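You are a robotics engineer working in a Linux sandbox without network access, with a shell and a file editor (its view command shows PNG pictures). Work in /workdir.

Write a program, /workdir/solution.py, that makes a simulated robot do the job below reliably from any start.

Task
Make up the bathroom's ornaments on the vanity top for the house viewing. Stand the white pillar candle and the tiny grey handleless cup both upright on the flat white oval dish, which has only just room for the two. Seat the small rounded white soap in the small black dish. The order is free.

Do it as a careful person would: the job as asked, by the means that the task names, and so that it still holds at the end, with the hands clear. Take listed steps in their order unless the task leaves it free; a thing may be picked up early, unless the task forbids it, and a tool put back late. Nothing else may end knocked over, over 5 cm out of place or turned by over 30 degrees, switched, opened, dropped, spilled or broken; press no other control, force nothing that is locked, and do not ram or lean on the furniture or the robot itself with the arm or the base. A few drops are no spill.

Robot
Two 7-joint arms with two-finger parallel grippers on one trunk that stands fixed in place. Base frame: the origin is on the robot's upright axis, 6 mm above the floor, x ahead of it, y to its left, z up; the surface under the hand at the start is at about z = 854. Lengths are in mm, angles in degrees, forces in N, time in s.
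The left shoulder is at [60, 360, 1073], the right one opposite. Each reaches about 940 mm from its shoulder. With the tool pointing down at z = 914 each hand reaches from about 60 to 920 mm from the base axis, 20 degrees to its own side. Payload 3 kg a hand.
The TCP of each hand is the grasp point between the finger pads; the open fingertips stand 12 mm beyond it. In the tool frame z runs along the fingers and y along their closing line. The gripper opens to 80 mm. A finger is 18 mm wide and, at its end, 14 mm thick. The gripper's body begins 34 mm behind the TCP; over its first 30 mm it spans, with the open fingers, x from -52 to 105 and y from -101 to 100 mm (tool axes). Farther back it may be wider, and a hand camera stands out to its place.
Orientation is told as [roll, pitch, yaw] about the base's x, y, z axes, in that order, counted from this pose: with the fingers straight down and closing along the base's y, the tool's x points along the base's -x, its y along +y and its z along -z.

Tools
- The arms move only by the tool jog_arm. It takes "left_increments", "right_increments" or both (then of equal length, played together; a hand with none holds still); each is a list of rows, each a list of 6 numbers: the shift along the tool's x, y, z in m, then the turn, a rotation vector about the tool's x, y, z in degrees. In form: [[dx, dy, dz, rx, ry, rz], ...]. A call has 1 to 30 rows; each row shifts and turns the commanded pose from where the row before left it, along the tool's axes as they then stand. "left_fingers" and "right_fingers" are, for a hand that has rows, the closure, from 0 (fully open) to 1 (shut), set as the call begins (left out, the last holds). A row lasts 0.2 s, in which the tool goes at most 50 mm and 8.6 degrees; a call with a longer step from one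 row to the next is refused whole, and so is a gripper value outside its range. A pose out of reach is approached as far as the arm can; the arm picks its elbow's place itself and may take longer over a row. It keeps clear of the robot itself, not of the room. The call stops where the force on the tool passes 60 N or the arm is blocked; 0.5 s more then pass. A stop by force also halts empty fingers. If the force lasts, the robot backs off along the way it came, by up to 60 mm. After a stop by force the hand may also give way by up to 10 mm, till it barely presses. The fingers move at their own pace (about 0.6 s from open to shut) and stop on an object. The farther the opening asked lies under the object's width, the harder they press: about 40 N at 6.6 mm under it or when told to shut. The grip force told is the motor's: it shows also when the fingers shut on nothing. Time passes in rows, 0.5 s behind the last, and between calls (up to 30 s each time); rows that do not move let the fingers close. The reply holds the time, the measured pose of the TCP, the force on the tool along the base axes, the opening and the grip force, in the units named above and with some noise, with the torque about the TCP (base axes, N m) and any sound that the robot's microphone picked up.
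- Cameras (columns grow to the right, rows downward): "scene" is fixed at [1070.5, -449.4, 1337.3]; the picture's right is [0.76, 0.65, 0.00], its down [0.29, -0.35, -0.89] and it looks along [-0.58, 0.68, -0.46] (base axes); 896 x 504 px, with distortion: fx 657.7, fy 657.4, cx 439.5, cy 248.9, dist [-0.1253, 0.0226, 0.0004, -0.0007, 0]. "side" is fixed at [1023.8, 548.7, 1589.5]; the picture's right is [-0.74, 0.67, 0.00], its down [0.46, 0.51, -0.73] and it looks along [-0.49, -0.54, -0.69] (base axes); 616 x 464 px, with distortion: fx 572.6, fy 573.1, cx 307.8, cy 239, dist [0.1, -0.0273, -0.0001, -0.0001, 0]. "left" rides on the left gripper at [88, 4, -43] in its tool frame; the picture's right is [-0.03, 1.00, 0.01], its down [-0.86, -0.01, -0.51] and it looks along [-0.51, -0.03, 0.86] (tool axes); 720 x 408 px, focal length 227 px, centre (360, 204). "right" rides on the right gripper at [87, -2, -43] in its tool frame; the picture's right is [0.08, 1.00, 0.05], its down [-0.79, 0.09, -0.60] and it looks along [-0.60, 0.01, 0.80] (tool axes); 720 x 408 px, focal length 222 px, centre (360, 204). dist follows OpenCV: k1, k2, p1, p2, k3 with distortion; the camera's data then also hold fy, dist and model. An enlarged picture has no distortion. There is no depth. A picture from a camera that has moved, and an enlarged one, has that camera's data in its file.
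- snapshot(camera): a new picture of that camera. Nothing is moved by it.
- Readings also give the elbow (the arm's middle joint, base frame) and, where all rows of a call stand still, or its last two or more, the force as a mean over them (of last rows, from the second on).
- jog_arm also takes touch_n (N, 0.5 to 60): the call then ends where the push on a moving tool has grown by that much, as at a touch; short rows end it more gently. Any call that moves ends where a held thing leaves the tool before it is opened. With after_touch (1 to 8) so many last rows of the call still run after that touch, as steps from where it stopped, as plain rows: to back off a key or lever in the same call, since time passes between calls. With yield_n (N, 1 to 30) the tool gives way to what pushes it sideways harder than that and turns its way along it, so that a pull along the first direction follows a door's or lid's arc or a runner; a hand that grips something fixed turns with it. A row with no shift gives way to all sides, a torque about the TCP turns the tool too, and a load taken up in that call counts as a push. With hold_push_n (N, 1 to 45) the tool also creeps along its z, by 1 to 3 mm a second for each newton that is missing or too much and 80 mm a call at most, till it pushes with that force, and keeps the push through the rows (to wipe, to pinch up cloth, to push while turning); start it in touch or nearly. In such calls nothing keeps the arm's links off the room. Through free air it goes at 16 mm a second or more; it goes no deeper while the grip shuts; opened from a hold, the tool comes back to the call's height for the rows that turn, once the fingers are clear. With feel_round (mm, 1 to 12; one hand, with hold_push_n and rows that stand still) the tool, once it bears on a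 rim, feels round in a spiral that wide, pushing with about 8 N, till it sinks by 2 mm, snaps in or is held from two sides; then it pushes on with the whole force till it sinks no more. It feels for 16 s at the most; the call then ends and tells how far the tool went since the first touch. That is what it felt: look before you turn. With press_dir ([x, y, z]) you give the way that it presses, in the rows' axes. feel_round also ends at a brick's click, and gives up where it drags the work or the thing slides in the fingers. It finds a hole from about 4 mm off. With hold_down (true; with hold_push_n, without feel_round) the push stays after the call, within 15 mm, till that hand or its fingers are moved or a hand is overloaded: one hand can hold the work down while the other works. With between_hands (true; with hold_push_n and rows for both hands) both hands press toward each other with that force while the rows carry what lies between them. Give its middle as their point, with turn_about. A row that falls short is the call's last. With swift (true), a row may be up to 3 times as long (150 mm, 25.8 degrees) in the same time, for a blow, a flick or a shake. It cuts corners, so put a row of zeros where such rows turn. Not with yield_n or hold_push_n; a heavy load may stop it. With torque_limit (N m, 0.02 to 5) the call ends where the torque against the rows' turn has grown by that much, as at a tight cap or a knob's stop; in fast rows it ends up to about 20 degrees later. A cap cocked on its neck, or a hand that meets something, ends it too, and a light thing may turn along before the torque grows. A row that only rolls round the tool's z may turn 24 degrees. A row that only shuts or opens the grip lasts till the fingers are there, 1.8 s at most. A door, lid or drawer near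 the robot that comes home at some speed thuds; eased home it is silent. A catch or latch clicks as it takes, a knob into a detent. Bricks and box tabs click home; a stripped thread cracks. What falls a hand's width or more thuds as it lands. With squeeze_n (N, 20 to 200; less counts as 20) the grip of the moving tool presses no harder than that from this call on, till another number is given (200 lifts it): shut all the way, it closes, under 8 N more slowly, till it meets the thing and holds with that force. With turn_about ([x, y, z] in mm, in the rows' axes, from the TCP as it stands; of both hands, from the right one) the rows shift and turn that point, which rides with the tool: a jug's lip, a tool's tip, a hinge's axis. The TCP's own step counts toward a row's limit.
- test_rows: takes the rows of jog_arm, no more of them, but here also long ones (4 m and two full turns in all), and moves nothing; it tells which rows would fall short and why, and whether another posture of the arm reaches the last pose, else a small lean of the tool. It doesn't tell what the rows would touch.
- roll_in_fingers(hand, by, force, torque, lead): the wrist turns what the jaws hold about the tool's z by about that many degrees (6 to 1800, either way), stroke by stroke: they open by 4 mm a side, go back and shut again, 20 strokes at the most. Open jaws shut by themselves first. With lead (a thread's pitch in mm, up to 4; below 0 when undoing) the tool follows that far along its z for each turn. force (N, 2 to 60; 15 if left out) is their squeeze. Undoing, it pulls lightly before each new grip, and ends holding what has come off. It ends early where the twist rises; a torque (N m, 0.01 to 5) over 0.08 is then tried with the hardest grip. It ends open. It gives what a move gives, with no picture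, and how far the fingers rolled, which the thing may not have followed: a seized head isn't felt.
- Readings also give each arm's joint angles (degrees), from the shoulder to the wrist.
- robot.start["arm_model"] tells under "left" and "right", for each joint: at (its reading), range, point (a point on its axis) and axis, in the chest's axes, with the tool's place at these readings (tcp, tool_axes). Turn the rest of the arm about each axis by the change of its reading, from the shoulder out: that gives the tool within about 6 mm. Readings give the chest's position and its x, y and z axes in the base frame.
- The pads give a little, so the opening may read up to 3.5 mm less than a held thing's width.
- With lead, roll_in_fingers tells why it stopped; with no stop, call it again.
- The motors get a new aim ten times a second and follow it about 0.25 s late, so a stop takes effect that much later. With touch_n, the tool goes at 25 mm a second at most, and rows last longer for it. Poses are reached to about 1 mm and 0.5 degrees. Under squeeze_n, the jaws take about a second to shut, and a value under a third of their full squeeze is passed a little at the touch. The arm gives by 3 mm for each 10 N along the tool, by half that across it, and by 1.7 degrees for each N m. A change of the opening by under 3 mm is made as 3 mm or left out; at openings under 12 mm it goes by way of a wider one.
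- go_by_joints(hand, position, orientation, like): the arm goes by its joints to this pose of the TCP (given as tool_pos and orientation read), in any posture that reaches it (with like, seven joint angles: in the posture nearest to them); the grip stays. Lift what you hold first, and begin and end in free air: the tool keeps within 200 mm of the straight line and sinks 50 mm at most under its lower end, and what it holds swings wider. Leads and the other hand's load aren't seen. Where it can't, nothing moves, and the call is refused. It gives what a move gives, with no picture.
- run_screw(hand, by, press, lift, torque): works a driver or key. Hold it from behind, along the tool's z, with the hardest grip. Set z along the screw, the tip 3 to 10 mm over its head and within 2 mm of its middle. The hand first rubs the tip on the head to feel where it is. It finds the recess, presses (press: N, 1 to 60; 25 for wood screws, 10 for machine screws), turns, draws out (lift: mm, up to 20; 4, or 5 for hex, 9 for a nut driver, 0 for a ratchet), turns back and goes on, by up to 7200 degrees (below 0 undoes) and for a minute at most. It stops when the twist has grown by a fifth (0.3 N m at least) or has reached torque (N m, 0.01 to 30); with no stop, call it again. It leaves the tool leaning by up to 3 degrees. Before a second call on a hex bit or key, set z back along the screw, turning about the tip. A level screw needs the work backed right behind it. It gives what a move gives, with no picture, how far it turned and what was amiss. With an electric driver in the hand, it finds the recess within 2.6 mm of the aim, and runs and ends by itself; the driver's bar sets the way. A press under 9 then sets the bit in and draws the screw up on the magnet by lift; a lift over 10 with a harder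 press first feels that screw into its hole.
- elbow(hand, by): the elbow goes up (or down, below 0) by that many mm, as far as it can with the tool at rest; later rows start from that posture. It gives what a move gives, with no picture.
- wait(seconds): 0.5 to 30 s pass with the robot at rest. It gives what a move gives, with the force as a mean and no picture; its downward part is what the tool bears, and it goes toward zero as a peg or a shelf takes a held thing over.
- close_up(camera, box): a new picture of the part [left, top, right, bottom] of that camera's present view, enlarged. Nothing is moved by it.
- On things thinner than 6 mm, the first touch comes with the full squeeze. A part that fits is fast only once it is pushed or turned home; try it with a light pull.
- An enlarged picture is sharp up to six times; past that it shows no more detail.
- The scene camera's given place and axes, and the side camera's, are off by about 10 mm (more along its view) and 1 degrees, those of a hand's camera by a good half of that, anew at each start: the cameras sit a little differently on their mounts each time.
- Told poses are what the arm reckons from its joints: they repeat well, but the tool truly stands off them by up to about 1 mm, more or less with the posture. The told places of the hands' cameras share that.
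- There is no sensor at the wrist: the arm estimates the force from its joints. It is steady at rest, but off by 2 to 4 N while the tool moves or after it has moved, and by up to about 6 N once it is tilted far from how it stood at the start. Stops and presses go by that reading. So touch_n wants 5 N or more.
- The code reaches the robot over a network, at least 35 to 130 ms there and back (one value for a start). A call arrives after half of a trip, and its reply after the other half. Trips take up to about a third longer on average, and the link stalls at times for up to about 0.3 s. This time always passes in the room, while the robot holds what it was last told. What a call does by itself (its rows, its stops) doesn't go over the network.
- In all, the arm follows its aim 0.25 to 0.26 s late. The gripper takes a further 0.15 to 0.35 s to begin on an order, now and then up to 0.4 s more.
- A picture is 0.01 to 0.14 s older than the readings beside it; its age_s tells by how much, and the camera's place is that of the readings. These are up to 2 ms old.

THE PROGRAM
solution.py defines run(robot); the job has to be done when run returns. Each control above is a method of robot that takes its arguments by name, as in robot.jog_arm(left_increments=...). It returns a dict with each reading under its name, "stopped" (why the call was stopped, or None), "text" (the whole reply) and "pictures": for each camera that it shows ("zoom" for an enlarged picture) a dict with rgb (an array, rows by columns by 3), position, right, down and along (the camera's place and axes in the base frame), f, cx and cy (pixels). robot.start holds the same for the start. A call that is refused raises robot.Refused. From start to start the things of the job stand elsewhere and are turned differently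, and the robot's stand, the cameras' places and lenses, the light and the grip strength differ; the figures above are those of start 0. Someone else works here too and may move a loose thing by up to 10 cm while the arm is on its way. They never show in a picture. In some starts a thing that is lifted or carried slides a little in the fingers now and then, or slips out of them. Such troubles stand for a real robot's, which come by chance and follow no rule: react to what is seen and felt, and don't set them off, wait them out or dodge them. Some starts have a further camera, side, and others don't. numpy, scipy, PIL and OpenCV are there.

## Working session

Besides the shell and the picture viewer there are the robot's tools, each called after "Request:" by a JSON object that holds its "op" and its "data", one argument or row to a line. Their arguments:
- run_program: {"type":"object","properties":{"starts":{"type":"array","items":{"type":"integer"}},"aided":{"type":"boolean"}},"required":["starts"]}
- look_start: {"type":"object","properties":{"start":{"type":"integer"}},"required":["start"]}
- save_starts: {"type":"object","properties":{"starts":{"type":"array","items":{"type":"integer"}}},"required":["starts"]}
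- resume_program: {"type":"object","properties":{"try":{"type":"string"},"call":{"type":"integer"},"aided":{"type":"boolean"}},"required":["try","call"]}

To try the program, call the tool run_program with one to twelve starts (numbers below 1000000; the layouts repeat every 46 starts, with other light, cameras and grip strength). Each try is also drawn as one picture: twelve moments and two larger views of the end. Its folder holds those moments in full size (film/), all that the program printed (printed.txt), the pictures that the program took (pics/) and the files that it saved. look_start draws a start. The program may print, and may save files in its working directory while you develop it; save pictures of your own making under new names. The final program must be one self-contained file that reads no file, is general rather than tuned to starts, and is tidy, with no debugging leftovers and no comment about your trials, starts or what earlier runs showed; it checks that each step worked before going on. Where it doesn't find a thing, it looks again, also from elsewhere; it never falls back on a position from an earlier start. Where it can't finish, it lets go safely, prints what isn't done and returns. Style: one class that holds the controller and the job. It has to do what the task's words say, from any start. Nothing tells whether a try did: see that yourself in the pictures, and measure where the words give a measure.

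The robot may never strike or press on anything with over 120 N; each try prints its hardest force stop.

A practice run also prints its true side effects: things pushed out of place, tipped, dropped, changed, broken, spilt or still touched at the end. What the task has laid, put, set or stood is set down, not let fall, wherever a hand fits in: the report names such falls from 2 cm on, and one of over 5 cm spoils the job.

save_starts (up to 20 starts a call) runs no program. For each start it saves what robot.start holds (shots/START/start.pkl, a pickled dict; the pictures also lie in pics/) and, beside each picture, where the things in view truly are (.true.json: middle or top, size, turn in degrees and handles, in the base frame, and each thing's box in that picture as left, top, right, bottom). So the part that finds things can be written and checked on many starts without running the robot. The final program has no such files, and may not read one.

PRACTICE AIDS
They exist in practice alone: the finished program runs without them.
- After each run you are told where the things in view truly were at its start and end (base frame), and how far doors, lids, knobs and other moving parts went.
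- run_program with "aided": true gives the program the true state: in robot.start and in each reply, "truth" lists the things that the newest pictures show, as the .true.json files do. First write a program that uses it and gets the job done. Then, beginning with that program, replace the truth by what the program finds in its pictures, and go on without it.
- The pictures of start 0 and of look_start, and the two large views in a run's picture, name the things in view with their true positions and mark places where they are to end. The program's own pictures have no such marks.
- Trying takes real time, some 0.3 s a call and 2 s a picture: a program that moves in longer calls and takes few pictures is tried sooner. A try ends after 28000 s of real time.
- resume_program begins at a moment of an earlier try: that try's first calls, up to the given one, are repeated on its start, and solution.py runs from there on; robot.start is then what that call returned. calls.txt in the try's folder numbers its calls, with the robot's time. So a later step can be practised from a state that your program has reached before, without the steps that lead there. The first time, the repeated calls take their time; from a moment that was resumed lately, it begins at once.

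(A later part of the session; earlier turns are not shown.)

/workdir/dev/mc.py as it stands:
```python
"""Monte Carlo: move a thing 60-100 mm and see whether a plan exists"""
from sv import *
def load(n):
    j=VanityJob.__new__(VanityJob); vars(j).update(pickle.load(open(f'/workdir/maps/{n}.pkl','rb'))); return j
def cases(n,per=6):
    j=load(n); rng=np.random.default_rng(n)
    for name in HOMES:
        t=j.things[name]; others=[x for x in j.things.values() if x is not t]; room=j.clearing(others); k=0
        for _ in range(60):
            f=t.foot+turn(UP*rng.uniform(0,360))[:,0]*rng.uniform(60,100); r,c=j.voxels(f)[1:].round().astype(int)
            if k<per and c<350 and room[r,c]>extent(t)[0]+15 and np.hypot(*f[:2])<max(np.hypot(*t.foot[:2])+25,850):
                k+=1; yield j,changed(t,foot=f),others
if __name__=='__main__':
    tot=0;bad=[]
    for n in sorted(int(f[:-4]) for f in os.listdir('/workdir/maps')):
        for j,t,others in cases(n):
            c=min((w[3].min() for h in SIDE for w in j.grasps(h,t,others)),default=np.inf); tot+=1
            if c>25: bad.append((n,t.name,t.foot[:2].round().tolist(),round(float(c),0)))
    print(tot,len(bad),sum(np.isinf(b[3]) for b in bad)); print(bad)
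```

```bash
cd /workdir && awk '{print $1,$4}' runs/023_start470/calls.txt | awk '{if($2!=p){if(p=="close_up"&&n==9)printf "look ends %d; ", l; n=0} n++; p=$2; l=$1}'; echo; cd dev; sed -i 's/extent(t)\[0\]+15/extent(t)[0]+4/; s/+25,850)/+60,900)/' mc.py; OPENBLAS_NUM_THREADS=1 timeout 500 python3 mc.py | cut -c1-1500
```

```text
look ends 133; look ends 143; look ends 156; look ends 169; look ends 185; look ends 195; look ends 209; look ends 222; look ends 236; 
486 10 10
[(0, 'cup', [896.0, 21.0], inf), (1, 'soap', [715.0, -167.0], inf), (3, 'candle', [573.0, -71.0], inf), (7, 'candle', [914.0, 6.0], inf), (16, 'soap', [800.0, -351.0], inf), (18, 'soap', [787.0, -357.0], inf), (23, 'cup', [875.0, 259.0], inf), (26, 'cup', [568.0, 654.0], inf), (26, 'cup', [640.0, 591.0], inf), (26, 'cup', [537.0, 624.0], inf)]
```

Request:
{"op": "run_program", "data": {
  "starts": [470]
}}

```text
start 470: the program ran to its end; ended at 295 s after 393 calls; force stops 0; side effects: none; picture: runs/024_start470/film.png
truly, at the start (base frame, mm): pillar candle middle [584.0, -178.0, 893.0], turned 6.0 degrees; oval candle dish middle [725.0, 115.0, 860.0], turned 173.0 degrees; votive cup middle [579.0, 255.0, 880.0], turned 73.0 degrees; guest soap middle [789.0, -279.0, 873.0], turned 10.0 degrees; guest soap dish top [707.0, -195.0, 858.0], turned -145.0 degrees; box of bandages middle [552.0, 389.0, 907.0], turned 98.0 degrees; toilet roll middle [724.0, 393.0, 904.0], turned -114.0 degrees; small soap dish middle [707.0, -195.0, 860.0], turned -145.0 degrees; measuring jug middle [861.0, 455.0, 927.0], turned -66.0 degrees; wide-tooth comb middle [851.0, -94.0, 857.0], turned -27.0 degrees
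truly, at the end (base frame, mm): pillar candle middle [746.0, 113.0, 897.0], turned 4.0 degrees; oval candle dish middle [725.0, 115.0, 860.0], turned 173.0 degrees; votive cup middle [696.0, 120.0, 884.0], turned 76.0 degrees; guest soap middle [707.0, -195.0, 877.0], turned 6.0 degrees; guest soap dish top [707.0, -194.0, 858.0], turned -145.0 degrees; box of bandages middle [552.0, 389.0, 907.0], turned 98.0 degrees; fan switch middle [269.0, -788.0, 1188.0], turned to -7.0 degrees (shut -7.0, open 7.0); toilet roll middle [724.0, 393.0, 904.0], turned -114.0 degrees
truly, parts that move: fan switch turns from -7 (shut) to 7 (open) degrees: -7 at the start, -7 to -7 on the way, -7 at the end; spray bottle trigger turns from 0 (shut) to 20 (open) degrees: -0 at the start, -0 to -0 on the way, -0 at the end; hair dryer switch slides from 0 (shut) to 18 (open) mm: -0 at the start, -0 to -0 on the way, -0 at the end; top left vanity drawer slides from 0 (shut) to 615 (open) mm: 0 at the start, 0 to 0 on the way, 0 at the end; top right vanity drawer slides from 0 (shut) to 615 (open) mm: 0 at the start, 0 to 0 on the way, 0 at the end; second left vanity drawer slides from 0 (shut) to 615 (open) mm: 0 at the start, 0 to 0 on the way, 0 at the end; third left vanity drawer slides from 0 (shut) to 615 (open) mm: 0 at the start, 0 to 0 on the way, 0 at the end; second right vanity drawer slides from 0 (shut) to 615 (open) mm: 0 at the start, 0 to 0 on the way, 0 at the end
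```

```bash
cd /workdir && ls && ls runs 2>/dev/null | tail -20; wc -l solution.py src/*.py; cat dev/build.sh
```

```text
__pycache__
dev
looks
maps
pics
runs
shots
solution.py
src
src_bak_1799143328
start0
021_start33
021_start36
021_start39
022_start23
022_start36
022_start79
022_start82
023_start460
023_start462
023_start463
023_start464
023_start465
023_start466
023_start467
023_start468
023_start470
023_start471
023_start472
023_start473
024_start470
  1336 solution.py
   207 src/a_head.py
   214 src/b_move.py
   411 src/c_see.py
   504 src/d_job.py
  2672 total
#!/bin/bash
cd /workdir; cat src/a_head.py src/b_move.py src/c_see.py src/d_job.py > dev/sol.py
if [ "$1" = final ]; then cp dev/sol.py solution.py; else cat dev/sol.py dev/harness.py $1 > solution.py; fi
python3 -m py_compile solution.py
```

```bash
cd /workdir && sed -n 1,420p solution.py
```

```text
"""Stand the candle and the cup on the oval dish and seat the soap in the black dish.

The vanity top is finely speckled and the ornaments are smooth. Matching the speckle between
pictures calibrates the hand cameras and tells where each of them sees bare top. That gives the
outlines of the ornaments and a height map of everything else, in which the moves are planned.

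A tool pose is [x, y, z, yaw, tilt] in mm and degrees; the tilt is about the fingers' closing
line and lifts the camera's side of the hand.
"""
from contextlib import suppress
from itertools import combinations, permutations, product
from types import SimpleNamespace

import cv2
import numpy as np
from scipy import ndimage
from scipy.spatial.transform import Rotation

SIDE = {"left": 1, "right": -1}
UP = np.array([0.0, 0.0, 1.0])
BASE = (np.zeros(3), np.eye(3))
TOOL_DOWN = np.diag([-1.0, 1.0, -1.0])

# The map of the top has 1 mm cells, rows along x and columns along y.
MAP_ORIGIN = np.array([380.0, -700.0])
MAP_SHAPE = (760, 1400)
SEARCH_LIMITS = (1020, 600)  # nearer the map's edge, too little of an outline is seen
VOXEL = 4
TALLEST = 272
LAYERS = (0.0, 6.0)  # heights of the bare top and of a cloth that lies on it
SHADE_STEP = np.float32(2 ** -13)  # views keep their log brightness as 16-bit multiples of this

# Nominal shapes: rings of (height, half length, half width), and how square the rings are.
SHAPES = {
    "oval dish": ([(0, 45, 20), (11, 60, 35)], 2.8),
    "black dish": ([(0, 28, 25.5), (4, 31, 28.5), (11, 33.5, 31)], 3.0),
    "candle": ([(0, 23.5, 23.5), (2, 24.7, 24.7), (66, 24.7, 24.7), (72, 22.5, 22.5)], 2.0),
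    "cup": ([(0, 16.5, 16.5), (3, 18.3, 18.3), (52, 20.8, 20.8)], 2.0),
    "soap": ([(0, 13.3, 11.3), (5, 21.5, 17.9), (12, 24.9, 21.1), (19, 25.6, 21.8),
              (27, 24.3, 20.8), (33, 20, 17.4), (37, 8, 7)], 2.4),
}

# Poses from which the right hand surveys the top: x, y, yaw, tilt. The left one mirrors them.
SURVEY = [[(520, -450, 0, 0), (520, -270, 0, -10), (520, -90, 0, 0)],
          [(640, -120, -70, 0), (690, -290, 10, 5), (660, -430, 90, 0)],
          [(800, -450, 180, 20), (790, -270, 180, 12), (790, -90, 180, 25)]]
SURVEY_Z = 1175.0
SURVEY_SHIFTS = (0, 45, -30)
PARK = (380, 470)
NOMINAL_TOP = 858.0

# Ways in which a fit may change a thing; see VanityJob.fit.
UNMEASURED = np.diag([5, 5, 0, 0, 0, 0.3, 0.04, 0.04])[[0, 1, 5, 6, 7]]
SLIDING = UNMEASURED[:3]
ANYHOW = np.diag([5, 5, 3, 0.1, 0.1, 0.3, 0, 0])[:6]
LEVEL = ANYHOW[[0, 1, 2, 5]]
FIRST_SCORE, KNOWN_SCORE = 1.3, 1.15  # what a match needs, for a new thing and for a known one
LENIENCE = (0, 0.1, 0.2)  # how much less it needs as further surveys show no better match
UNSEEN_END = -0.6  # a log brightness between that of a plain base and that of a wick or a mouth

HOMES = {"cup": "oval dish", "candle": "oval dish", "soap": "black dish"}
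SEATS = {"candle": 0.37, "cup": -0.49, "soap": 0.0}  # along the dish, in its half lengths
PLAY = {"candle": 4.5, "cup": 5.5, "soap": 9.0}  # how far from its seat a thing may end
DISH_FLOOR = 4.0

# For each stance: the grips to try, as shares of the thing's height, and the tilts.
STANDING, LYING, UPSIDE_DOWN = range(3)
GRIP_HEIGHTS = {"candle": ((0.76, 0.86), (0.62,)), "cup": ((0.66, 0.84), (0.68,), (0.36,)),
                "soap": ((0.64, 0.76),)}
TILTS = ((0, 10, -10, 20, -20, 30, -28, 40, 50, 60), (-25, 0, 15, -15, 30, 48, 55), (-25,))
STANDING_TILTS = (-28, 62)  # beyond these the hand would meet the top before its load does
SAFE_LEAN = 15  # let go at this lean, a thing still settles upright
APPROACH_GAP = 20
RELEASE_GAP = 12
FULL_OPENING = 80
GRIP_LOSS = 16
SQUEEZE = 30
HOVER = 75
LIFT = 35
RELAY_COST = 10
STUCK_COST = 1000  # added to an order for each thing that it cannot bring home
ROUNDS = 16

# A move takes a thing at the grasp pose and stands it on a foot point or lays it at a place pose.
NO_MOVE = SimpleNamespace(cost=np.inf, name=None, hand=None, grasp=None, foot=None, place=None,
                          final=False)

UPPER_ARM, FOREARM, FOREARM_KINK = 326.6, 392.8, 0.212
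WRIST_OFFSET, HAND_LENGTH = 88.0, 207.0
STRETCH = 700.0  # the farthest that the wrist is taken from the shoulder
ROLL_RANGE = (-197, 107)

# Balls that cover a finger (outward from its pad, z, radius), the left hand (in the tool's axes)
# and its arm (from the wrist along the forearm, the wrist's hinge, its offset and the tool).
FINGER = [(7, 7, 7), (8, -4, 8), (13, -16, 9), (18, -28, 10)]
HAND_BALLS = np.array(
    [(x, y, -45, 12) for x in (-10, 10) for y in range(-90, 91, 15)]
    + [(0, y, z, 30) for z in (-68, -98) for y in range(-75, 76, 25)]
    + [(-40, y, z, 14) for y in (-10, 10) for z in (-54, -72)]
    + [(94, 0, -54, 25), (65, 0, -75, 14), (45, 0, -90, 14), (0, 0, -135, 52)]
    + [(x, 62, -125, 30) for x in (-15, 15)], float)
ARM_BALLS = np.array(
    [(0, 0, 88, 20, 55), (0, 0, 88, -30, 55), (0, 0, 44, 0, 55), (0, -10, 0, 0, 60),
     (0, 75, 0, 0, 60), (-60, 85, 0, 0, 50), (-120, 70, 0, 0, 52), (-170, 40, 0, 0, 62),
     (-225, 0, 0, 0, 72), (-290, 0, 0, 0, 75)], float)


def blur(image, sigma):
    return cv2.GaussianBlur(image, (0, 0), sigma)


def disc(radius):
    return cv2.getStructuringElement(cv2.MORPH_ELLIPSE, (2 * radius + 1, 2 * radius + 1))


def unit(vectors):
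    return vectors / (np.linalg.norm(vectors, axis=-1, keepdims=True) + 1e-9)


def turn(degrees):
    return Rotation.from_rotvec(degrees, degrees=True).as_matrix()


def changed(record, **fields):
    return SimpleNamespace(**{**vars(record), **fields})


# A thing is a named shape with a foot point, axes, and a scale across and along its own z.

def make_thing(name, foot, axes, scale=(1.0, 1.0)):
    return SimpleNamespace(name=name, foot=np.array(foot, float), axes=axes,
                           scale=np.array(scale), score=0.0)


def extent(thing):
    """Half length, half width and height."""
    return np.max(SHAPES[thing.name][0], axis=0)[[1, 2, 0]] * thing.scale[[0, 0, 1]]


def middle(thing):
    return thing.foot + thing.axes[:, 2] * extent(thing)[2] / 2


def lean(thing):
    return float(np.degrees(np.arccos(np.clip(thing.axes[2, 2], -1, 1))))


def stance(thing):
    return STANDING if thing.name == "soap" else round(lean(thing) / 90)


def inverted(thing):
    return changed(thing, foot=2 * middle(thing) - thing.foot, axes=thing.axes * (1, -1, -1))


def moved(thing, source, target):
    """The thing, carried along from one frame (position, axes) to another."""
    spin = target[1] @ source[1].T
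    return changed(thing, foot=target[0] + spin @ (thing.foot - source[0]), axes=spin @ thing.axes)


def exclude(first, second):
    """Whether two matches cannot both be true."""
    spacing = (35, 0, 55)[("dish" in first.name) + ("dish" in second.name)]
    return first.name == second.name or np.linalg.norm(middle(first) - middle(second)) < spacing


def surface(thing, count=48):
    """Points on the thing's rings."""
    rings, power = SHAPES[thing.name]
    angles = np.arange(count) * 2 * np.pi / count
    ring = np.c_[np.cos(angles), np.sin(angles), np.ones(count)]
    ring[:, :2] /= np.linalg.norm(ring[:, :2], power, axis=1, keepdims=True)
    points = np.vstack([ring * (a, b, z) for z, a, b in rings]) * thing.scale[[0, 0, 1]]
    return thing.foot + points @ thing.axes.T


def distance_to(thing, points):
    """Signed distance of points from the rounded prism that holds the thing."""
    a, b, height = extent(thing)
    corner = b * (2 / SHAPES[thing.name][1]) ** 0.8
    local = np.abs((points - middle(thing)) @ thing.axes)
    across = np.linalg.norm(np.maximum(local[..., :2] - (a - corner, b - corner), 0), axis=-1)
    across, along = across - corner, local[..., 2] - height / 2
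    return (np.hypot(np.maximum(across, 0), np.maximum(along, 0))
            + np.minimum(np.maximum(across, along), 0))


def outline(thing, eye, count=120):
    """Evenly spread points of the thing's silhouette as seen from eye, and outward normals."""
    rays = surface(thing) - eye
    sight = unit(middle(thing) - eye)
    plane = np.linalg.svd(sight[None])[2][1:]
    flat = (rays @ plane.T / (rays @ sight)[:, None]).astype(np.float32)
    hull = cv2.convexHull(flat * 1000, returnPoints=False)[:, 0]
    hull = np.r_[hull, hull[0]]
    arc = np.r_[0, np.cumsum(np.linalg.norm(np.diff(flat[hull], axis=0), axis=1))]
    at = np.interp((np.arange(count) + 0.5) * arc[-1] / count, arc, np.arange(len(hull)))
    first, second = rays[hull[at.astype(int)]], rays[hull[at.astype(int) + 1]]
    normals = unit(np.cross(first, second))
    normals *= -np.sign(normals @ sight)[:, None]
    return eye + first + (at % 1)[:, None] * (second - first), normals


def covers(thing, eye, points):
    """Which points lie within the thing's silhouette."""
    return ((points - eye) @ outline(thing, eye, 32)[1].T).max(axis=-1) < 2


def frames(poses):
    """The tool's axes at one pose or at many."""
    return Rotation.from_euler("ZY", poses[..., 3:], degrees=True).as_matrix() @ TOOL_DOWN


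def raised(poses, by):
    return poses + (0, 0, by, 0, 0)


def steps_between(first, second, stride):
    change = np.subtract(second, first)
    return int(max(np.linalg.norm(change[:3]) / stride, np.linalg.norm(change[3:]) / 7)) + 1


def polyline(corners, stride):
    """Poses along the corners, the first left out, no more than one row's step apart."""
    return np.vstack([np.linspace(a, b, steps_between(a, b, stride) + 1)[1:]
                      for a, b in zip(corners, corners[1:])])


def finger_balls(opening):
    """Balls (x, y, z, radius) that cover the fingers, in the tool's axes."""
    return np.array([(x, side * (opening / 2 + y), z, radius) for side in (-1, 1)
                     for x in (-4, 4) for y, z, radius in FINGER])


def distances_over(heights, levels):
    """For each voxel of so many levels, its distance from a map of heights given in voxels."""
    squares = np.full((levels, *heights.shape), np.inf, np.float32)
    for level in range(heights.max()):
        across = cv2.distanceTransform((heights <= level).astype(np.uint8), cv2.DIST_L2,
                                       cv2.DIST_MASK_PRECISE) * VOXEL
        for above, plane in enumerate(squares[level:]):
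            np.minimum(plane, across ** 2 + (above * VOXEL) ** 2, out=plane)
    return np.sqrt(squares, out=squares)


def cheapest(moves):
    return min(moves, key=lambda move: move.cost, default=NO_MOVE)


def shortest_way(costs, start, goal):
    """The cheapest chain of neighbouring nodes through a 3D lattice, or none."""
    offsets = np.array(list(product((-1, 0, 1), repeat=3)))
    lengths = np.linalg.norm(offsets, axis=1)
    total = np.full(costs.shape, np.inf)
    total[goal] = 0
    while True:
        better = costs + ndimage.grey_erosion(total, structure=-lengths.reshape(3, 3, 3))
        if not (better < total).any():
            break
        total = np.minimum(total, better)
    if np.isinf(total[start]):
        return []
    total, nodes = np.pad(total, 1, constant_values=np.inf), [start]
    while nodes[-1] != goal:
        ahead = total[tuple((offsets + nodes[-1] + 1).T)] + np.where(lengths > 0, lengths, np.inf)
        nodes.append(tuple(offsets[ahead.argmin()] + nodes[-1]))
    return nodes


class VanityJob:
    """Sees, plans and moves. A step that fails raises RuntimeError, and the job looks anew."""

    def __init__(self, robot):
        self.robot = robot
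        self.readings = robot.start
        self.shoulder = {hand: np.add(robot.start["chest position"], model["point"][0])
                         for hand, model in robot.start["arm_model"].items()}
        self.top = NOMINAL_TOP
        self.mount = {hand: np.zeros(6) for hand in SIDE}
        self.pattern = None  # for each layer, the weighted sum of textures and the weights
        self.maps = []  # the obstacles' heights, from each survey since a hand last went down
        self.room = None  # for each voxel, the distance from the nearest obstacle
        self.elbow_room = None  # for each cell, the distance from the end of the bare top
        self.once_bare = np.zeros(self.cells().shape[:2], bool)  # where a thing can have got to
        self.things = {}
        self.sizes = {}
        self.doubts = dict.fromkeys(SHAPES, 0)  # how often a thing seemed gone but had stayed
        self.hold = None
        self.candle_end = None

    # ---- The arm ----

    def bearing(self, hand, poses):
        away = poses[..., :2] - self.shoulder[hand][:2]
        return np.degrees(np.arctan2(away[..., 1], away[..., 0]))

    def tool(self, hand):
        """The measured position and axes of the tool."""
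        axes = Rotation.from_euler("xyz", self.readings[f"{hand}_orientation"], degrees=True)
        return np.array(self.readings[f"{hand}_tool_pos"]), axes.as_matrix() @ TOOL_DOWN

    def pose(self, hand):
        """The measured pose, its yaw counted the way round that the last joint has turned."""
        position = self.tool(hand)[0]
        _, tilt, yaw = self.readings[f"{hand}_orientation"]
        rough = self.bearing(hand, position) + SIDE[hand] * self.readings[f"{hand}_joint angles"][6]
        return np.r_[position, yaw + 360 * round((rough - yaw) / 360), tilt]

    def posture(self, hand, poses):
        """The arm, elbow up, at each pose: its overreach, whether the wrist can, and its balls."""
        axes = frames(poses)
        along = axes[:, :, 2]
        knuckle = poses[:, :3] - HAND_LENGTH * along
        outward = unit((knuckle - self.shoulder[hand]) * (1, 1, 0))
        for _ in range(6):
            wrist = knuckle - WRIST_OFFSET * outward
            line = unit(wrist - self.shoulder[hand])
            span = np.linalg.norm(wrist - self.shoulder[hand], axis=1, keepdims=True)
            dip = np.arccos(np.clip((span ** 2 + FOREARM ** 2 - UPPER_ARM ** 2)
                                    / (2 * span * FOREARM), -1, 1)) + FOREARM_KINK
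            forearm = np.cos(dip) * line - np.sin(dip) * unit(UP - line * line[:, 2:])
            bend = (forearm * along).sum(axis=1, keepdims=True)
            outward = unit(outward + unit(forearm - bend * along))
        hinge = np.cross(outward, along)
        roll = np.degrees(np.arctan2(-(axes[:, :, 0] * hinge).sum(axis=1),
                                     -(axes[:, :, 0] * outward).sum(axis=1)))
        roll += 360 * np.round((poses[:, 3] - self.bearing(hand, poses) - roll) / 360)
        able = ((ROLL_RANGE[0] < SIDE[hand] * roll) & (SIDE[hand] * roll < ROLL_RANGE[1])
                & (bend[:, 0] < 0.96) & ((hinge * unit(np.cross(UP, line))).sum(axis=1) > 0.3))
        directions = np.stack([forearm, -SIDE[hand] * hinge, outward, along], axis=1)
        return span[:, 0] - STRETCH, able, wrist[:, None] + ARM_BALLS[:, :4] @ directions

    def within_reach(self, hand, path):
        """The path, drawn in toward the shoulder wherever the arm would be overstretched."""
        path = path.copy()
        for _ in range(3):
            excess = np.maximum(self.posture(hand, path)[0], 0)
            path[:, :2] -= excess[:, None] * unit(path[:, :2] - self.shoulder[hand][:2])
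        return path

    def jog(self, paths, **options):
        """Play up to 30 poses for each hand in paths; tell why the call stopped, if it did."""
        for hand, path in paths.items():
            position, axes = self.tool(hand)
            rows = []
            for pose, goal in zip(path, frames(path)):
                spin = Rotation.from_matrix(axes.T @ goal).as_rotvec(degrees=True)
                rows.append(np.r_[(pose[:3] - position) @ axes / 1000, spin].tolist())
                position, axes = pose[:3], goal
            options[f"{hand}_increments"] = rows
        try:
            self.readings = self.robot.jog_arm(**options)
        except self.robot.Refused as refusal:
            raise RuntimeError(f"a move was refused: {refusal}") from refusal
        return self.readings["stopped"]

    def follow(self, paths, rest=2, **options):
        """Go along paths of equal length, and check the arrival and the grip."""
        paths = {hand: np.vstack([path] + [path[-1]] * rest) for hand, path in paths.items()}
        for first in range(0, max(map(len, paths.values())), 30):
            part = {hand: path[first:first + 30] for hand, path in paths.items()}
            stopped = self.jog(part, **options)
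            self.check_grip()
            for hand, path in part.items():
                miss = self.pose(hand) - path[-1]
                if np.linalg.norm(miss[:3]) > 6 or np.abs(miss[3:]).max() > 3:
                    raise RuntimeError(f"the {hand} hand fell short: {stopped}")

    def go(self, hand, pose, stride=25, **options):
        self.follow({hand: polyline([self.pose(hand), pose], stride)}, **options)

    def set_fingers(self, hand, opening):
        self.jog({hand: np.tile(self.pose(hand), (5, 1))}, squeeze_n=SQUEEZE,
                 **{f"{hand}_fingers": float(np.clip(1 - opening / FULL_OPENING, 0, 1))})
        for _ in range(4):
            arrived = abs(self.opening(hand) - min(opening, FULL_OPENING)) < 3.2
            if arrived or (opening == 0 and self.readings[f"{hand}_grip_force"] > 10):
                break
            self.readings = self.robot.wait(seconds=0.5)

    def opening(self, hand):
        return self.readings[f"{hand}_finger_gap"]

    def check_grip(self):
        """On a slip, open at once: the closing fingers might catch the thing by its rim."""
        if self.hold and ("left the tool" in (self.readings["stopped"] or "")
                          or self.opening(self.hold.hand) < self.hold.width - GRIP_LOSS):
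            hold, self.hold = self.hold, None
            self.set_fingers(hold.hand, hold.width + RELEASE_GAP)
            raise RuntimeError(f"the {hold.thing.name} slipped out of the fingers")

    def untwist(self, hand):
        """Undo the twist that the upper arm gathers at work, which swings the elbow outward."""
        pose, joints = self.pose(hand), self.readings[f"{hand}_joint angles"]
        if abs(joints[2]) > 25:
            bearing = self.bearing(hand, pose)
            like = np.r_[bearing, joints[1] * np.cos(np.radians(joints[2])), 0, joints[3], 0,
                         joints[5], SIDE[hand] * (pose[3] - bearing)]
            with suppress(self.robot.Refused):
                self.readings = self.robot.go_by_joints(
                    hand=hand, position=pose[:3].tolist(), like=like.tolist(),
                    orientation=self.readings[f"{hand}_orientation"])

    def glide(self, goals, rest=2):
        """Take empty hands up, and then above everything to their goals."""
        for hand in goals:
            pose = self.pose(hand)
            if pose[2] < SURVEY_Z - 10:
                high = self.within_reach(hand, raised(pose, SURVEY_Z - pose[2])[None])[0]
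                self.follow({hand: self.within_reach(hand, polyline([pose, high], 30))}, 0)
            self.untwist(hand)
        count = max(steps_between(self.pose(hand), goal, 35) for hand, goal in goals.items())
        lines = {hand: np.linspace(self.pose(hand), goals[hand], count + 1)[1:] for hand in goals}
        self.follow({hand: self.within_reach(hand, line) for hand, line in lines.items()}, rest)

    def park(self):
        self.glide({hand: np.array([PARK[0], PARK[1] * side, SURVEY_Z, 0, 0])
                    for hand, side in SIDE.items()}, 0)
        for hand in SIDE:
```

```bash
cd /workdir && sed -n 420,835p solution.py
```

```text
        for hand in SIDE:
            self.untwist(hand)

    # ---- Pictures and the map of the top ----

    def photograph(self, hand, rows=2):
        """A view of the hand's camera, stitched from threefold enlargements."""
        total = np.zeros((396 * rows + 12, 2112, 3), np.float32)
        weight = np.zeros((*total.shape[:2], 1), np.float32)
        fade = np.outer(*(np.minimum(np.minimum(np.arange(n), np.arange(n)[::-1]) + 0.5, 24)
                          for n in (408, 720)))[..., None].astype(np.float32)
        pictures = []
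        for top, left in product(range(0, 132 * rows, 132), (232, 0, 464)):
            reply = self.robot.close_up(camera=hand, box=[left + 8, top, left + 248, top + 136])
            pictures.append(reply["pictures"]["zoom"])
            tile = pictures[-1]["rgb"].astype(np.float32) + 1
            part = np.s_[3 * top:3 * top + 408, 3 * left:3 * left + 720]
            shared = weight[part][..., 0] > 0
            if shared.any():
                tile *= np.median(total[part][shared] / weight[part][shared] / tile[shared], axis=0)
            total[part] += tile * fade
            weight[part] += fade
        total /= weight
        first = pictures[0]
        eye = np.mean([p["position"] for p in pictures], axis=0)
        axes = np.mean([np.c_[p["right"], p["down"], p["along"]] for p in pictures], axis=0)
        lens = np.array([[first["f"], 0, first["cx"] + 695.5], [0, first["f"], first["cy"] - 0.5],
                         [0, 0, 1]])
        view = SimpleNamespace(
            hand=hand, told=(eye, Rotation.from_matrix(axes).as_matrix()), lens=lens, bare=None,
            shade=(np.log(total.mean(axis=2) + 8) / SHADE_STEP).astype(np.uint16),
            colour=np.log(cv2.pyrDown(cv2.pyrDown(total)) + 8).astype(np.float16))
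        self.correct(view, self.mount[hand])
        return view

    @staticmethod
    def correct(view, error):
        """Apply a shift and a turn, in the camera's own axes, to its told place."""
        eye, axes = view.told
        view.eye, view.axes = eye + axes @ error[:3], axes @ turn(error[3:])

    @staticmethod
    def pixels(view, points):
        """Columns and rows of points in a view, and which of them lie in the picture."""
        rays = (points - view.eye) @ view.axes @ view.lens.T
        at = (rays[..., :2] / np.maximum(rays[..., 2:], 1e-3)).astype(np.float32)
        limit = np.array(view.shade.shape[::-1], np.float32) - 1
        return np.clip(at, 0, limit), ((at > 0) & (at < limit)).all(axis=-1) & (rays[..., 2] > 1)

    def texture(self, view, height=0.0):
        """The view's fine detail laid onto the map at a height, and the cells that it covers."""
        corner = np.r_[MAP_ORIGIN, self.top + height] - view.eye
        warp = view.lens @ view.axes.T @ np.c_[(0, 1, 0), (1, 0, 0), corner]
        shade = blur(view.shade * SHADE_STEP, 0.35 * view.lens[0, 0] / -corner[2])
        flat = cv2.warpPerspective(shade, warp, MAP_SHAPE[::-1],
                                   flags=cv2.INTER_LINEAR | cv2.WARP_INVERSE_MAP)
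        rows, columns = np.ogrid[:MAP_SHAPE[0], :MAP_SHAPE[1]]
        ahead = warp[2, 0] * columns + warp[2, 2] > -warp[2, 1] * rows
        steep = (rows + corner[0]) ** 2 < (2.2 * corner[2]) ** 2 - (columns + corner[1]) ** 2
        covered = cv2.erode(((flat > 1) & ahead & steep).astype(np.uint8), disc(2)) > 0
        detail = np.clip(flat - cv2.medianBlur(cv2.medianBlur(flat, 5), 5), -0.12, 0.06) * covered
        return (detail - blur(detail, 2.5)) * covered, covered

    def matches(self, first, second, reach, step, half=20):
        """Pairs of points on the top at which two textures show the same patch."""
        pairs = []
        edge = half + reach
        for row, column in product(*(range(edge, n - edge, step) for n in MAP_SHAPE)):
            patch = first[row - half:row + half + 1, column - half:column + half + 1]
            area = second[row - edge:row + edge + 1, column - edge:column + edge + 1]
            if (patch == 0).mean() > 0.1 or second[row, column] == 0:
                continue
            score = cv2.matchTemplate(np.clip(area, -0.03, 0.03) + 1e-3,
                                      np.clip(patch, -0.03, 0.03), cv2.TM_CCORR_NORMED)
            _, best, _, (j, i) = cv2.minMaxLoc(score)
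            if best < 0.35 or not (0 < i < 2 * reach and 0 < j < 2 * reach):
                continue
            fine = [(a - c) / (2 * (a - 2 * b + c) - 1e-9)
                    for a, b, c in (score[i - 1:i + 2, j], score[i, j - 1:j + 2])]
            score[max(i - 3, 0):i + 4, max(j - 3, 0):j + 4] = 0
            if score.max() < 0.5 * best:
                point = np.r_[MAP_ORIGIN + (row, column), self.top]
                pairs.append((point, point + (i + fine[0] - reach, j + fine[1] - reach, 0)))
        return np.reshape(pairs, (-1, 2, 3))

    @staticmethod
    def adjust(gaps, spreads):
        """The unknowns, of the given usual sizes, that close most of the gaps (n by 2, mm)."""
        values = np.zeros(len(spreads))
        for tolerance in (100, 8, 3, 1, 0.5, 0.3, 0.3):
            gap = gaps(values)
            trust = np.repeat(3 / (1 + (gap ** 2).sum(axis=1) / tolerance ** 2), 2)
            slopes = np.array([(gaps(values + step) - gap).ravel() * 1e3 * trust
                               for step in np.eye(len(values)) * 1e-3])
            values -= np.linalg.solve(slopes @ slopes.T + np.diag(spreads ** -2.0),
                                      slopes @ (gap.ravel() * trust) + values / spreads ** 2)
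        return values

    def calibrate(self, views, reach):
        """Find the cameras' mounting errors and the top's height from overlapping views."""
        textures = np.fromiter((self.texture(view)[0] for view in views), (np.float32, MAP_SHAPE),
                               len(views))
        owners, rays = [], []
        for pair in combinations(range(len(views)), 2):
            if np.linalg.norm(views[pair[0]].eye - views[pair[1]].eye) < 450:
                for points in self.matches(textures[pair[0]], textures[pair[1]], reach, 80):
                    owners.append(pair)
                    rays.append([(p - views[k].eye) @ views[k].axes for k, p in zip(pair, points)])
        if len(rays) < 40:
            raise RuntimeError("the top's pattern cannot be made out")
        owners, rays = np.array(owners), np.array(rays)
        hands = [list(SIDE).index(view.hand) for view in views]

        def gaps(values):
            errors = values[1:].reshape(-1, 6)
            for view, error in zip(views, errors[hands] + errors[2:]):
                self.correct(view, error)
            eyes = np.array([view.eye for view in views])[owners]
            sights = np.einsum("nkij,nkj->nki", np.array([v.axes for v in views])[owners], rays)
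            hits = eyes + sights * (self.top + values[0] - eyes[..., 2:]) / sights[..., 2:]
            return hits[:, 0, :2] - hits[:, 1, :2]

        values = self.adjust(gaps, np.r_[30, np.repeat([6, 0.6] * 2 + [0.5, 0.06] * len(views), 3)])
        gaps(values)
        self.top += values[0]
        self.mount = dict(zip(SIDE, values[1:13].reshape(2, 6)))

    def register(self, view):
        """Take the arm's small error of the moment out of a view by matching it to the map."""
        total, weight = self.pattern[0]
        pairs = self.matches(self.texture(view)[0], total / (weight + 0.2), 6, 30)
        if len(pairs) < 8:
            return
        rays = (pairs[:, 0] - view.eye) @ view.axes

        def gaps(error):
            self.correct(view, self.mount[view.hand] + error)
            return self.shadow(view, view.eye + rays @ view.axes.T) - pairs[:, 1, :2]

        gaps(self.adjust(gaps, np.repeat([0.5, 0.06], 3)))

    def shadow(self, view, points):
        """Where the sight lines through points meet the top."""
        sights = points - view.eye
        drop = np.minimum(sights[..., 2:], -1e-3)
        return view.eye[:2] + sights[..., :2] * (self.top - view.eye[2]) / drop

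    def agreement(self, views, layer, window):
        """Add views to a layer's pattern; yield for each where it agrees with all the others."""
        textures, weights = np.zeros((2, len(views), *MAP_SHAPE), np.float16)
        faint = []  # for each view, the strength of detail under which a likeness counts little
        for k, view in enumerate(views):
            own, covered = self.texture(view, LAYERS[layer])
            strength = blur(own * own, window)
            textures[k], weights[k] = own, covered / (1 + (strength / 0.025 ** 2) ** 2)
            faint.append(np.clip(0.35 * np.median(strength[covered]), 2.5e-5, 6e-5))
            if not layer:
                view.covered = covered.astype(np.uint8)

        def sums():
            total, weight = self.pattern[layer]
            for own, share in zip(map(np.float32, textures), map(np.float32, weights)):
                total, weight = total + share * own, weight + share
            return total, weight

        for _ in range(3):
            total, weight = sums()
            for k, own in enumerate(map(np.float32, textures)):
                others = (total - weights[k] * own) / (weight - weights[k] + 0.2)
                likeness = (2 * blur(own * others, window)
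                            / (blur(own * own + others * others, window) + faint[k]))
                weights[k] = np.clip((likeness - 0.2) / 0.4, 0, 1) * (own != 0)
        self.pattern[layer] = sums()
        for share in map(np.float32, weights):
            yield (blur(share, window - 1) > 0.45).astype(np.uint8)

    def mark_bare(self, views):
        """Mark in each view where it shows the pattern that the others show there too."""
        for layer, height in enumerate(LAYERS):
            for agreed, view in zip(self.agreement(views, layer, 3.0 if layer else 2.0), views):
                bare = cv2.morphologyEx(agreed, cv2.MORPH_OPEN, disc(14 if layer else 3))
                _, labels, sizes, _ = cv2.connectedComponentsWithStats(bare)
                bare &= sizes[labels, cv2.CC_STAT_AREA] > 400
                if layer:
                    cloth = self.section(view, bare, height, 1, 0)
                    view.bare |= (cv2.morphologyEx(view.bare | cloth, cv2.MORPH_CLOSE, disc(7))
                                  & cv2.dilate(cloth, disc(14)))
                else:
                    view.bare = bare

    def section(self, view, image, height, cell, way=cv2.WARP_INVERSE_MAP):
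        """Carry a map along the view's sight lines from the top up to a height, or back."""
        ratio = 1 / max(1 - height / (view.eye[2] - self.top), 1e-3)
        row, column = (view.eye[:2] - MAP_ORIGIN - (cell - 1) / 2) / cell * (1 - ratio)
        return cv2.warpAffine(image, np.array([[ratio, 0, column], [0, ratio, row]]),
                              image.shape[1::-1], flags=cv2.INTER_LINEAR | way)

    def carve(self, views, ceiling):
        """For each voxel: how many views see bare top through it, and how many look through it."""
        heights = range(0, ceiling, VOXEL)
        counts = np.zeros((len(heights), *(n // VOXEL for n in MAP_SHAPE), 2), np.float32)
        for view in views:
            masks = np.dstack([view.bare & view.covered, view.covered]).astype(np.float32)
            masks = cv2.resize(masks, counts.shape[2:0:-1], interpolation=cv2.INTER_AREA)
            for level, height in enumerate(heights):
                counts[level] += self.section(view, masks, height, VOXEL)
        return counts[..., 0], counts[..., 1]

    def voxels(self, points):
        """Level, row and column of points, as fractions."""
        return np.roll(points - np.r_[MAP_ORIGIN + (VOXEL - 1) / 2, self.top], 1, axis=-1) / VOXEL

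    def cells(self):
        """The points of the top under the voxels."""
        rows, columns = np.mgrid[:MAP_SHAPE[0]:VOXEL, :MAP_SHAPE[1]:VOXEL] + (VOXEL - 1) / 2
        return np.dstack([rows, columns, 0 * rows]) + np.r_[MAP_ORIGIN, self.top]

    def footprint(self, thing, margin):
        """The cells that lie under a thing or within a margin of it."""
        return distance_to(thing, self.cells() + UP * (middle(thing)[2] - self.top)) < margin

    def map_obstacles(self, free, seen):
        """Keep the distance from all that stands on the top and is no part of the job.

        Air that no view sees through counts as solid, so repeated surveys trim the obstacles.
        """
        solid = free < 0.55 + 0.08 * seen
        bare = cv2.morphologyEx((free[0] > 1.5).astype(np.uint8), cv2.MORPH_OPEN, disc(4))
        worktop = cv2.fillConvexPoly(np.zeros_like(bare), cv2.convexHull(cv2.findNonZero(bare)), 1)
        others = cv2.erode(worktop, disc(2)) > 0
        for thing in self.things.values():
            own = self.footprint(thing, 9)
            others &= ~own
            bare |= own
        self.elbow_room = cv2.distanceTransform(bare, cv2.DIST_L2, 5) * VOXEL
        self.once_bare |= bare > 0
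        levels = np.arange(len(solid), dtype=np.uint8)[:, None, None]
        heights = np.logical_and.accumulate(solid[2:]).sum(axis=0, dtype=np.uint8) * others
        heights = cv2.morphologyEx(heights, cv2.MORPH_OPEN, disc(1))
        standing = (levels < heights + 2) & (heights > 0)
        overhanging = solid & others & (seen > 2.5) & (levels < cv2.dilate(heights, disc(14)))
        body = ndimage.binary_propagation(standing, mask=standing | overhanging)
        heights = (body * (levels + 1)).max(axis=0)
        x, y, _ = np.moveaxis(self.cells(), -1, 0)
        heights[(worktop == 0) & ((x > 700) | (np.abs(y) > 660))] = len(solid)
        self.maps.append(heights)
        self.room = distances_over(np.min(self.maps, axis=0), len(solid) + 16)

    # ---- Finding the things ----

    def profiles(self, thing, view, offsets):
        """Signed edge strength and bareness along lines across the thing's outline in a view."""
        points, normals = outline(thing, view.eye)
        lines = points[:, None] + offsets[:, None] * normals[:, None]
        at, inside = self.pixels(view, lines)
        shade = cv2.remap(view.shade, at, None, cv2.INTER_LINEAR) * SHADE_STEP
        step = offsets[1] - offsets[0]
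        slope = ndimage.gaussian_filter(shade, (1.5, 0.35 / step), (0, 1),
                                        mode=("wrap", "nearest")) / step
        usable = inside[:, np.abs(offsets) < 4].all(axis=1)
        bare, on_top = np.zeros_like(shade), np.zeros_like(usable)
        if view.bare is not None:
            cells = (self.shadow(view, lines) - MAP_ORIGIN)[..., ::-1].astype(np.float32)
            bare = cv2.remap(view.bare, cells, None, cv2.INTER_NEAREST).astype(np.float32)
            on_top = cv2.remap(view.covered, cells, None, cv2.INTER_NEAREST).all(axis=1)
        for other in list(self.things.values()) + ([self.held()] if self.hold else []):
            if other.name != thing.name and np.linalg.norm(other.foot - thing.foot) < 200:
                on_top &= ~covers(other, view.eye, lines[:, -1])
                nearer = (middle(other) - points) @ unit(middle(other) - view.eye) < 0
                if "dish" in thing.name or "dish" not in other.name:
                    usable &= ~(covers(other, view.eye, points) & nearer)
        return SimpleNamespace(points=points, normals=normals, edge=slope / (np.abs(slope) + 0.05),
                               bare=bare, usable=usable, on_top=on_top & usable)

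    @staticmethod
    def gather(profiles):
        """The usable lines of several views' profiles together."""
        return SimpleNamespace(**{
            key: np.concatenate([vars(part)[key][part.usable] for part in profiles])
            for key in vars(profiles[0])})

    def fit(self, thing, views, freedom, widths=(5, 4, 3, 2, 1.3, 0.9, 0.9)):
        """Move a thing onto its outlines.

        Each row of freedom is one way in which it may change, by a usual amount:
        a shift (3), a turn about its middle (3, radians) and a growth (across, along).
        """
        offsets = np.arange(-10, 10.1, 0.25)
        spent = np.zeros(len(freedom))
        for width in widths:
            seen = self.gather([self.profiles(thing, view, offsets) for view in views])
            border = ndimage.gaussian_filter1d(seen.bare, 8, axis=1, order=1, mode="nearest") * 20
            # The white dish's rim is mostly brighter than what lies beyond it; a shadow is not.
            edge = np.maximum(-seen.edge, 0 if thing.name == "oval dish" else seen.edge)
            evidence = np.exp(7 * edge + 2.5 * border * seen.on_top[:, None])
            belief = evidence * np.exp(-0.5 * (offsets / width) ** 2)
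            belief /= belief.sum(axis=1, keepdims=True)
            shift = belief @ offsets
            trust = 0.1 * (belief * edge).sum(axis=1) / (belief @ offsets ** 2 - shift ** 2 + 0.5)
            centre = middle(thing)
            growth = ((seen.points - thing.foot) @ thing.axes) * (seen.normals @ thing.axes)
            slopes = np.c_[seen.normals, np.cross(seen.points - centre, seen.normals),
                           growth[:, :2].sum(axis=1), growth[:, 2]] @ freedom.T
            amount = np.linalg.solve(slopes.T * trust @ slopes + np.eye(len(freedom)),
                                     slopes.T @ (trust * shift) - spent)
            spent += amount
            step = amount @ freedom
            spin = turn(np.degrees(step[3:6]))
            thing = changed(thing, foot=centre + step[:3] + spin @ (thing.foot - centre),
                            axes=spin @ thing.axes, scale=thing.scale * (1 + step[6:]))
        return self.judge(thing, views)

    def judge(self, thing, views):
        """Score a thing: an edge along its outline, bare top outside, none inside, a likely size.

        The worst views are left out, since something else may hide the thing from them.
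        """
        offsets = np.arange(-8, 8.1, 0.25)

        def rate(*profiles):
            seen = self.gather(profiles)
            bare = seen.bare[seen.on_top]
            edges = np.abs(seen.edge[:, np.abs(offsets) <= 1.5]).max(axis=1)
            clear = bare[:, offsets > 5].max(axis=1)
            upper = clear[seen.normals[seen.on_top, 2] > 0.35]
            around = clear.sum() / (len(bare) + 10)
            return (edges.sum() / (len(edges) + 4),
                    (around + (upper.sum() + 5 * around) / (len(upper) + 5)) / 2,
                    bare[:, offsets < -6].mean(axis=1).sum() / (len(bare) + 10))

        profiles = sorted((self.profiles(thing, view, offsets) for view in views),
                          key=lambda part: -sum(rate(part)[:2]))
        showing = sum(part.usable.sum() > 10 for part in profiles)
        edge, outside, _ = rate(*profiles[:int(0.68 * showing) + 1])
        inside = rate(*profiles)[2]
        oddness = np.maximum(np.abs(thing.scale - 1) - (0.04, 0.07), 0).sum()
        sunk = max(self.top - 2 - surface(thing)[:, 2].min(), 0)
        faults = 5 * max(inside - 0.02, 0) + 2.5 * oddness + 0.06 * sunk
        return changed(thing, edge=edge, inside=inside, score=edge + outside - faults)

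    def tone(self, thing, views):
        """Log brightness and tint of the thing's upper face against the bare top around it."""
        crown = np.array(sorted(surface(thing, 12), key=lambda point: point[2])[-12:])
        face = crown + (0.1 if "dish" in thing.name else 0.4) * (crown.mean(axis=0) - crown)
        around = np.r_[middle(thing)[:2], self.top] + (extent(thing)[0] + 25) * turn(
            np.outer(np.arange(0, 360, 15), UP))[:, 0]
        last = np.subtract(MAP_SHAPE, 1)
        rows, columns = np.clip(around[:, :2] - MAP_ORIGIN, 0, last).astype(int).T
        ratios = []
        for view in views:
            colours = []
            for points in (face, around[view.bare[rows, columns] > 0]):
                at, inside = self.pixels(view, points)
                at = (at[inside] / 4).astype(int)
                colours.append(view.colour[at[:, 1], at[:, 0]].astype(float))
            if min(map(len, colours)) > 4:
                ratios.append(np.median(colours[0], axis=0) - np.median(colours[1], axis=0))
        ratio = np.median(ratios, axis=0) if ratios else np.zeros(3)
        return ratio.mean(), np.ptp(ratio)

    def darkest(self, thing, views):
        """Log brightness of the darkest spot on the end that should have the wick or the mouth."""
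        end = thing.foot + 0.96 * extent(thing)[2] * thing.axes[:, 2]
        patch = end + np.mgrid[-6:6:0.5, -6:6:0.5, -2:3:2].reshape(3, -1).T @ thing.axes.T
        shades = [UNSEEN_END]
        for view in views:
            at, inside = self.pixels(view, patch)
            if inside.all() and unit(view.eye - end) @ thing.axes[:, 2] > 0.3:
                columns, rows = at.astype(int).T
                light = np.percentile(view.shade[::9, ::9], 70)
                shades.append((view.shade[rows, columns].min() - light) * SHADE_STEP)
        return np.median(shades)

    def contrast(self, thing, shifts, views):
        """How well the thing's outlines part light from dark, for each of many shifts of it."""
        total, count = 0, 1
        for view in views:
            points, normals = outline(thing, view.eye, 32)
            at, inside = self.pixels(view, points + shifts[..., None, None, :]
                                     + np.multiply.outer((-2.5, 2.5), normals))
            columns, rows = np.moveaxis(at / 4, -1, 0).astype(int)
            green = view.colour[rows, columns, 1].astype(np.float32)
            step = np.ptp(green, axis=-2) * inside.all(axis=-2)
            total += (step / (step + 0.1)).sum(axis=-1)
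            count += inside.all(axis=-2).sum(axis=-1)
        return total / count

    def candidates(self, models, views, share, allowed):
        """The likeliest places for one of the models, given the share of the views that see
        through each voxel: none should within it, and many round it."""
        share, cells = np.pad(share, ((0, 0), (20, 20), (20, 20))), self.cells()
        scores = np.zeros((len(models), *allowed.shape), np.float32)
        for model, score in zip(models, scores):
            skin = surface(model, 12)
            away = unit(skin - middle(model))
            for points, worth in ((skin + 9 * away, 1), (skin - 6 * away, -2),
                                  ((skin + 2 * middle(model)) / 3, -2)):
                for row, column, level in np.round(points / VOXEL).astype(int) + (20, 20, 0):
                    score += worth / len(skin) * share[max(level, 0), row:row + score.shape[0],
                                                       column:column + score.shape[1]]
        scores *= allowed
        best, found = scores.max(axis=0), []
        peaks = np.argwhere((best == ndimage.maximum_filter(best, 9)) & (best > 0.1))
        for row, column in sorted(map(tuple, peaks), key=lambda peak: -best[peak])[:4]:
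            near = np.s_[max(row - 5, 0):row + 6, max(column - 5, 0):column + 6]
            shifts = cells[near].reshape(-1, 3) - cells[row, column]
            placed = [changed(model, foot=model.foot + cells[row, column]) for model in models]
            worth = np.array([score[near].ravel() + 3 * self.contrast(thing, shifts, views)
                              for thing, score in zip(placed, scores)])
            which, where = np.unravel_index(worth.argmax(), worth.shape)
            found += [placed[scores[:, row, column].argmax()],
                      changed(placed[which], foot=placed[which].foot + shifts[where])]
        return found

    def right_way_round(self, thing, views):
        """Whether the wick or the mouth is at the end at which the match has it."""
```

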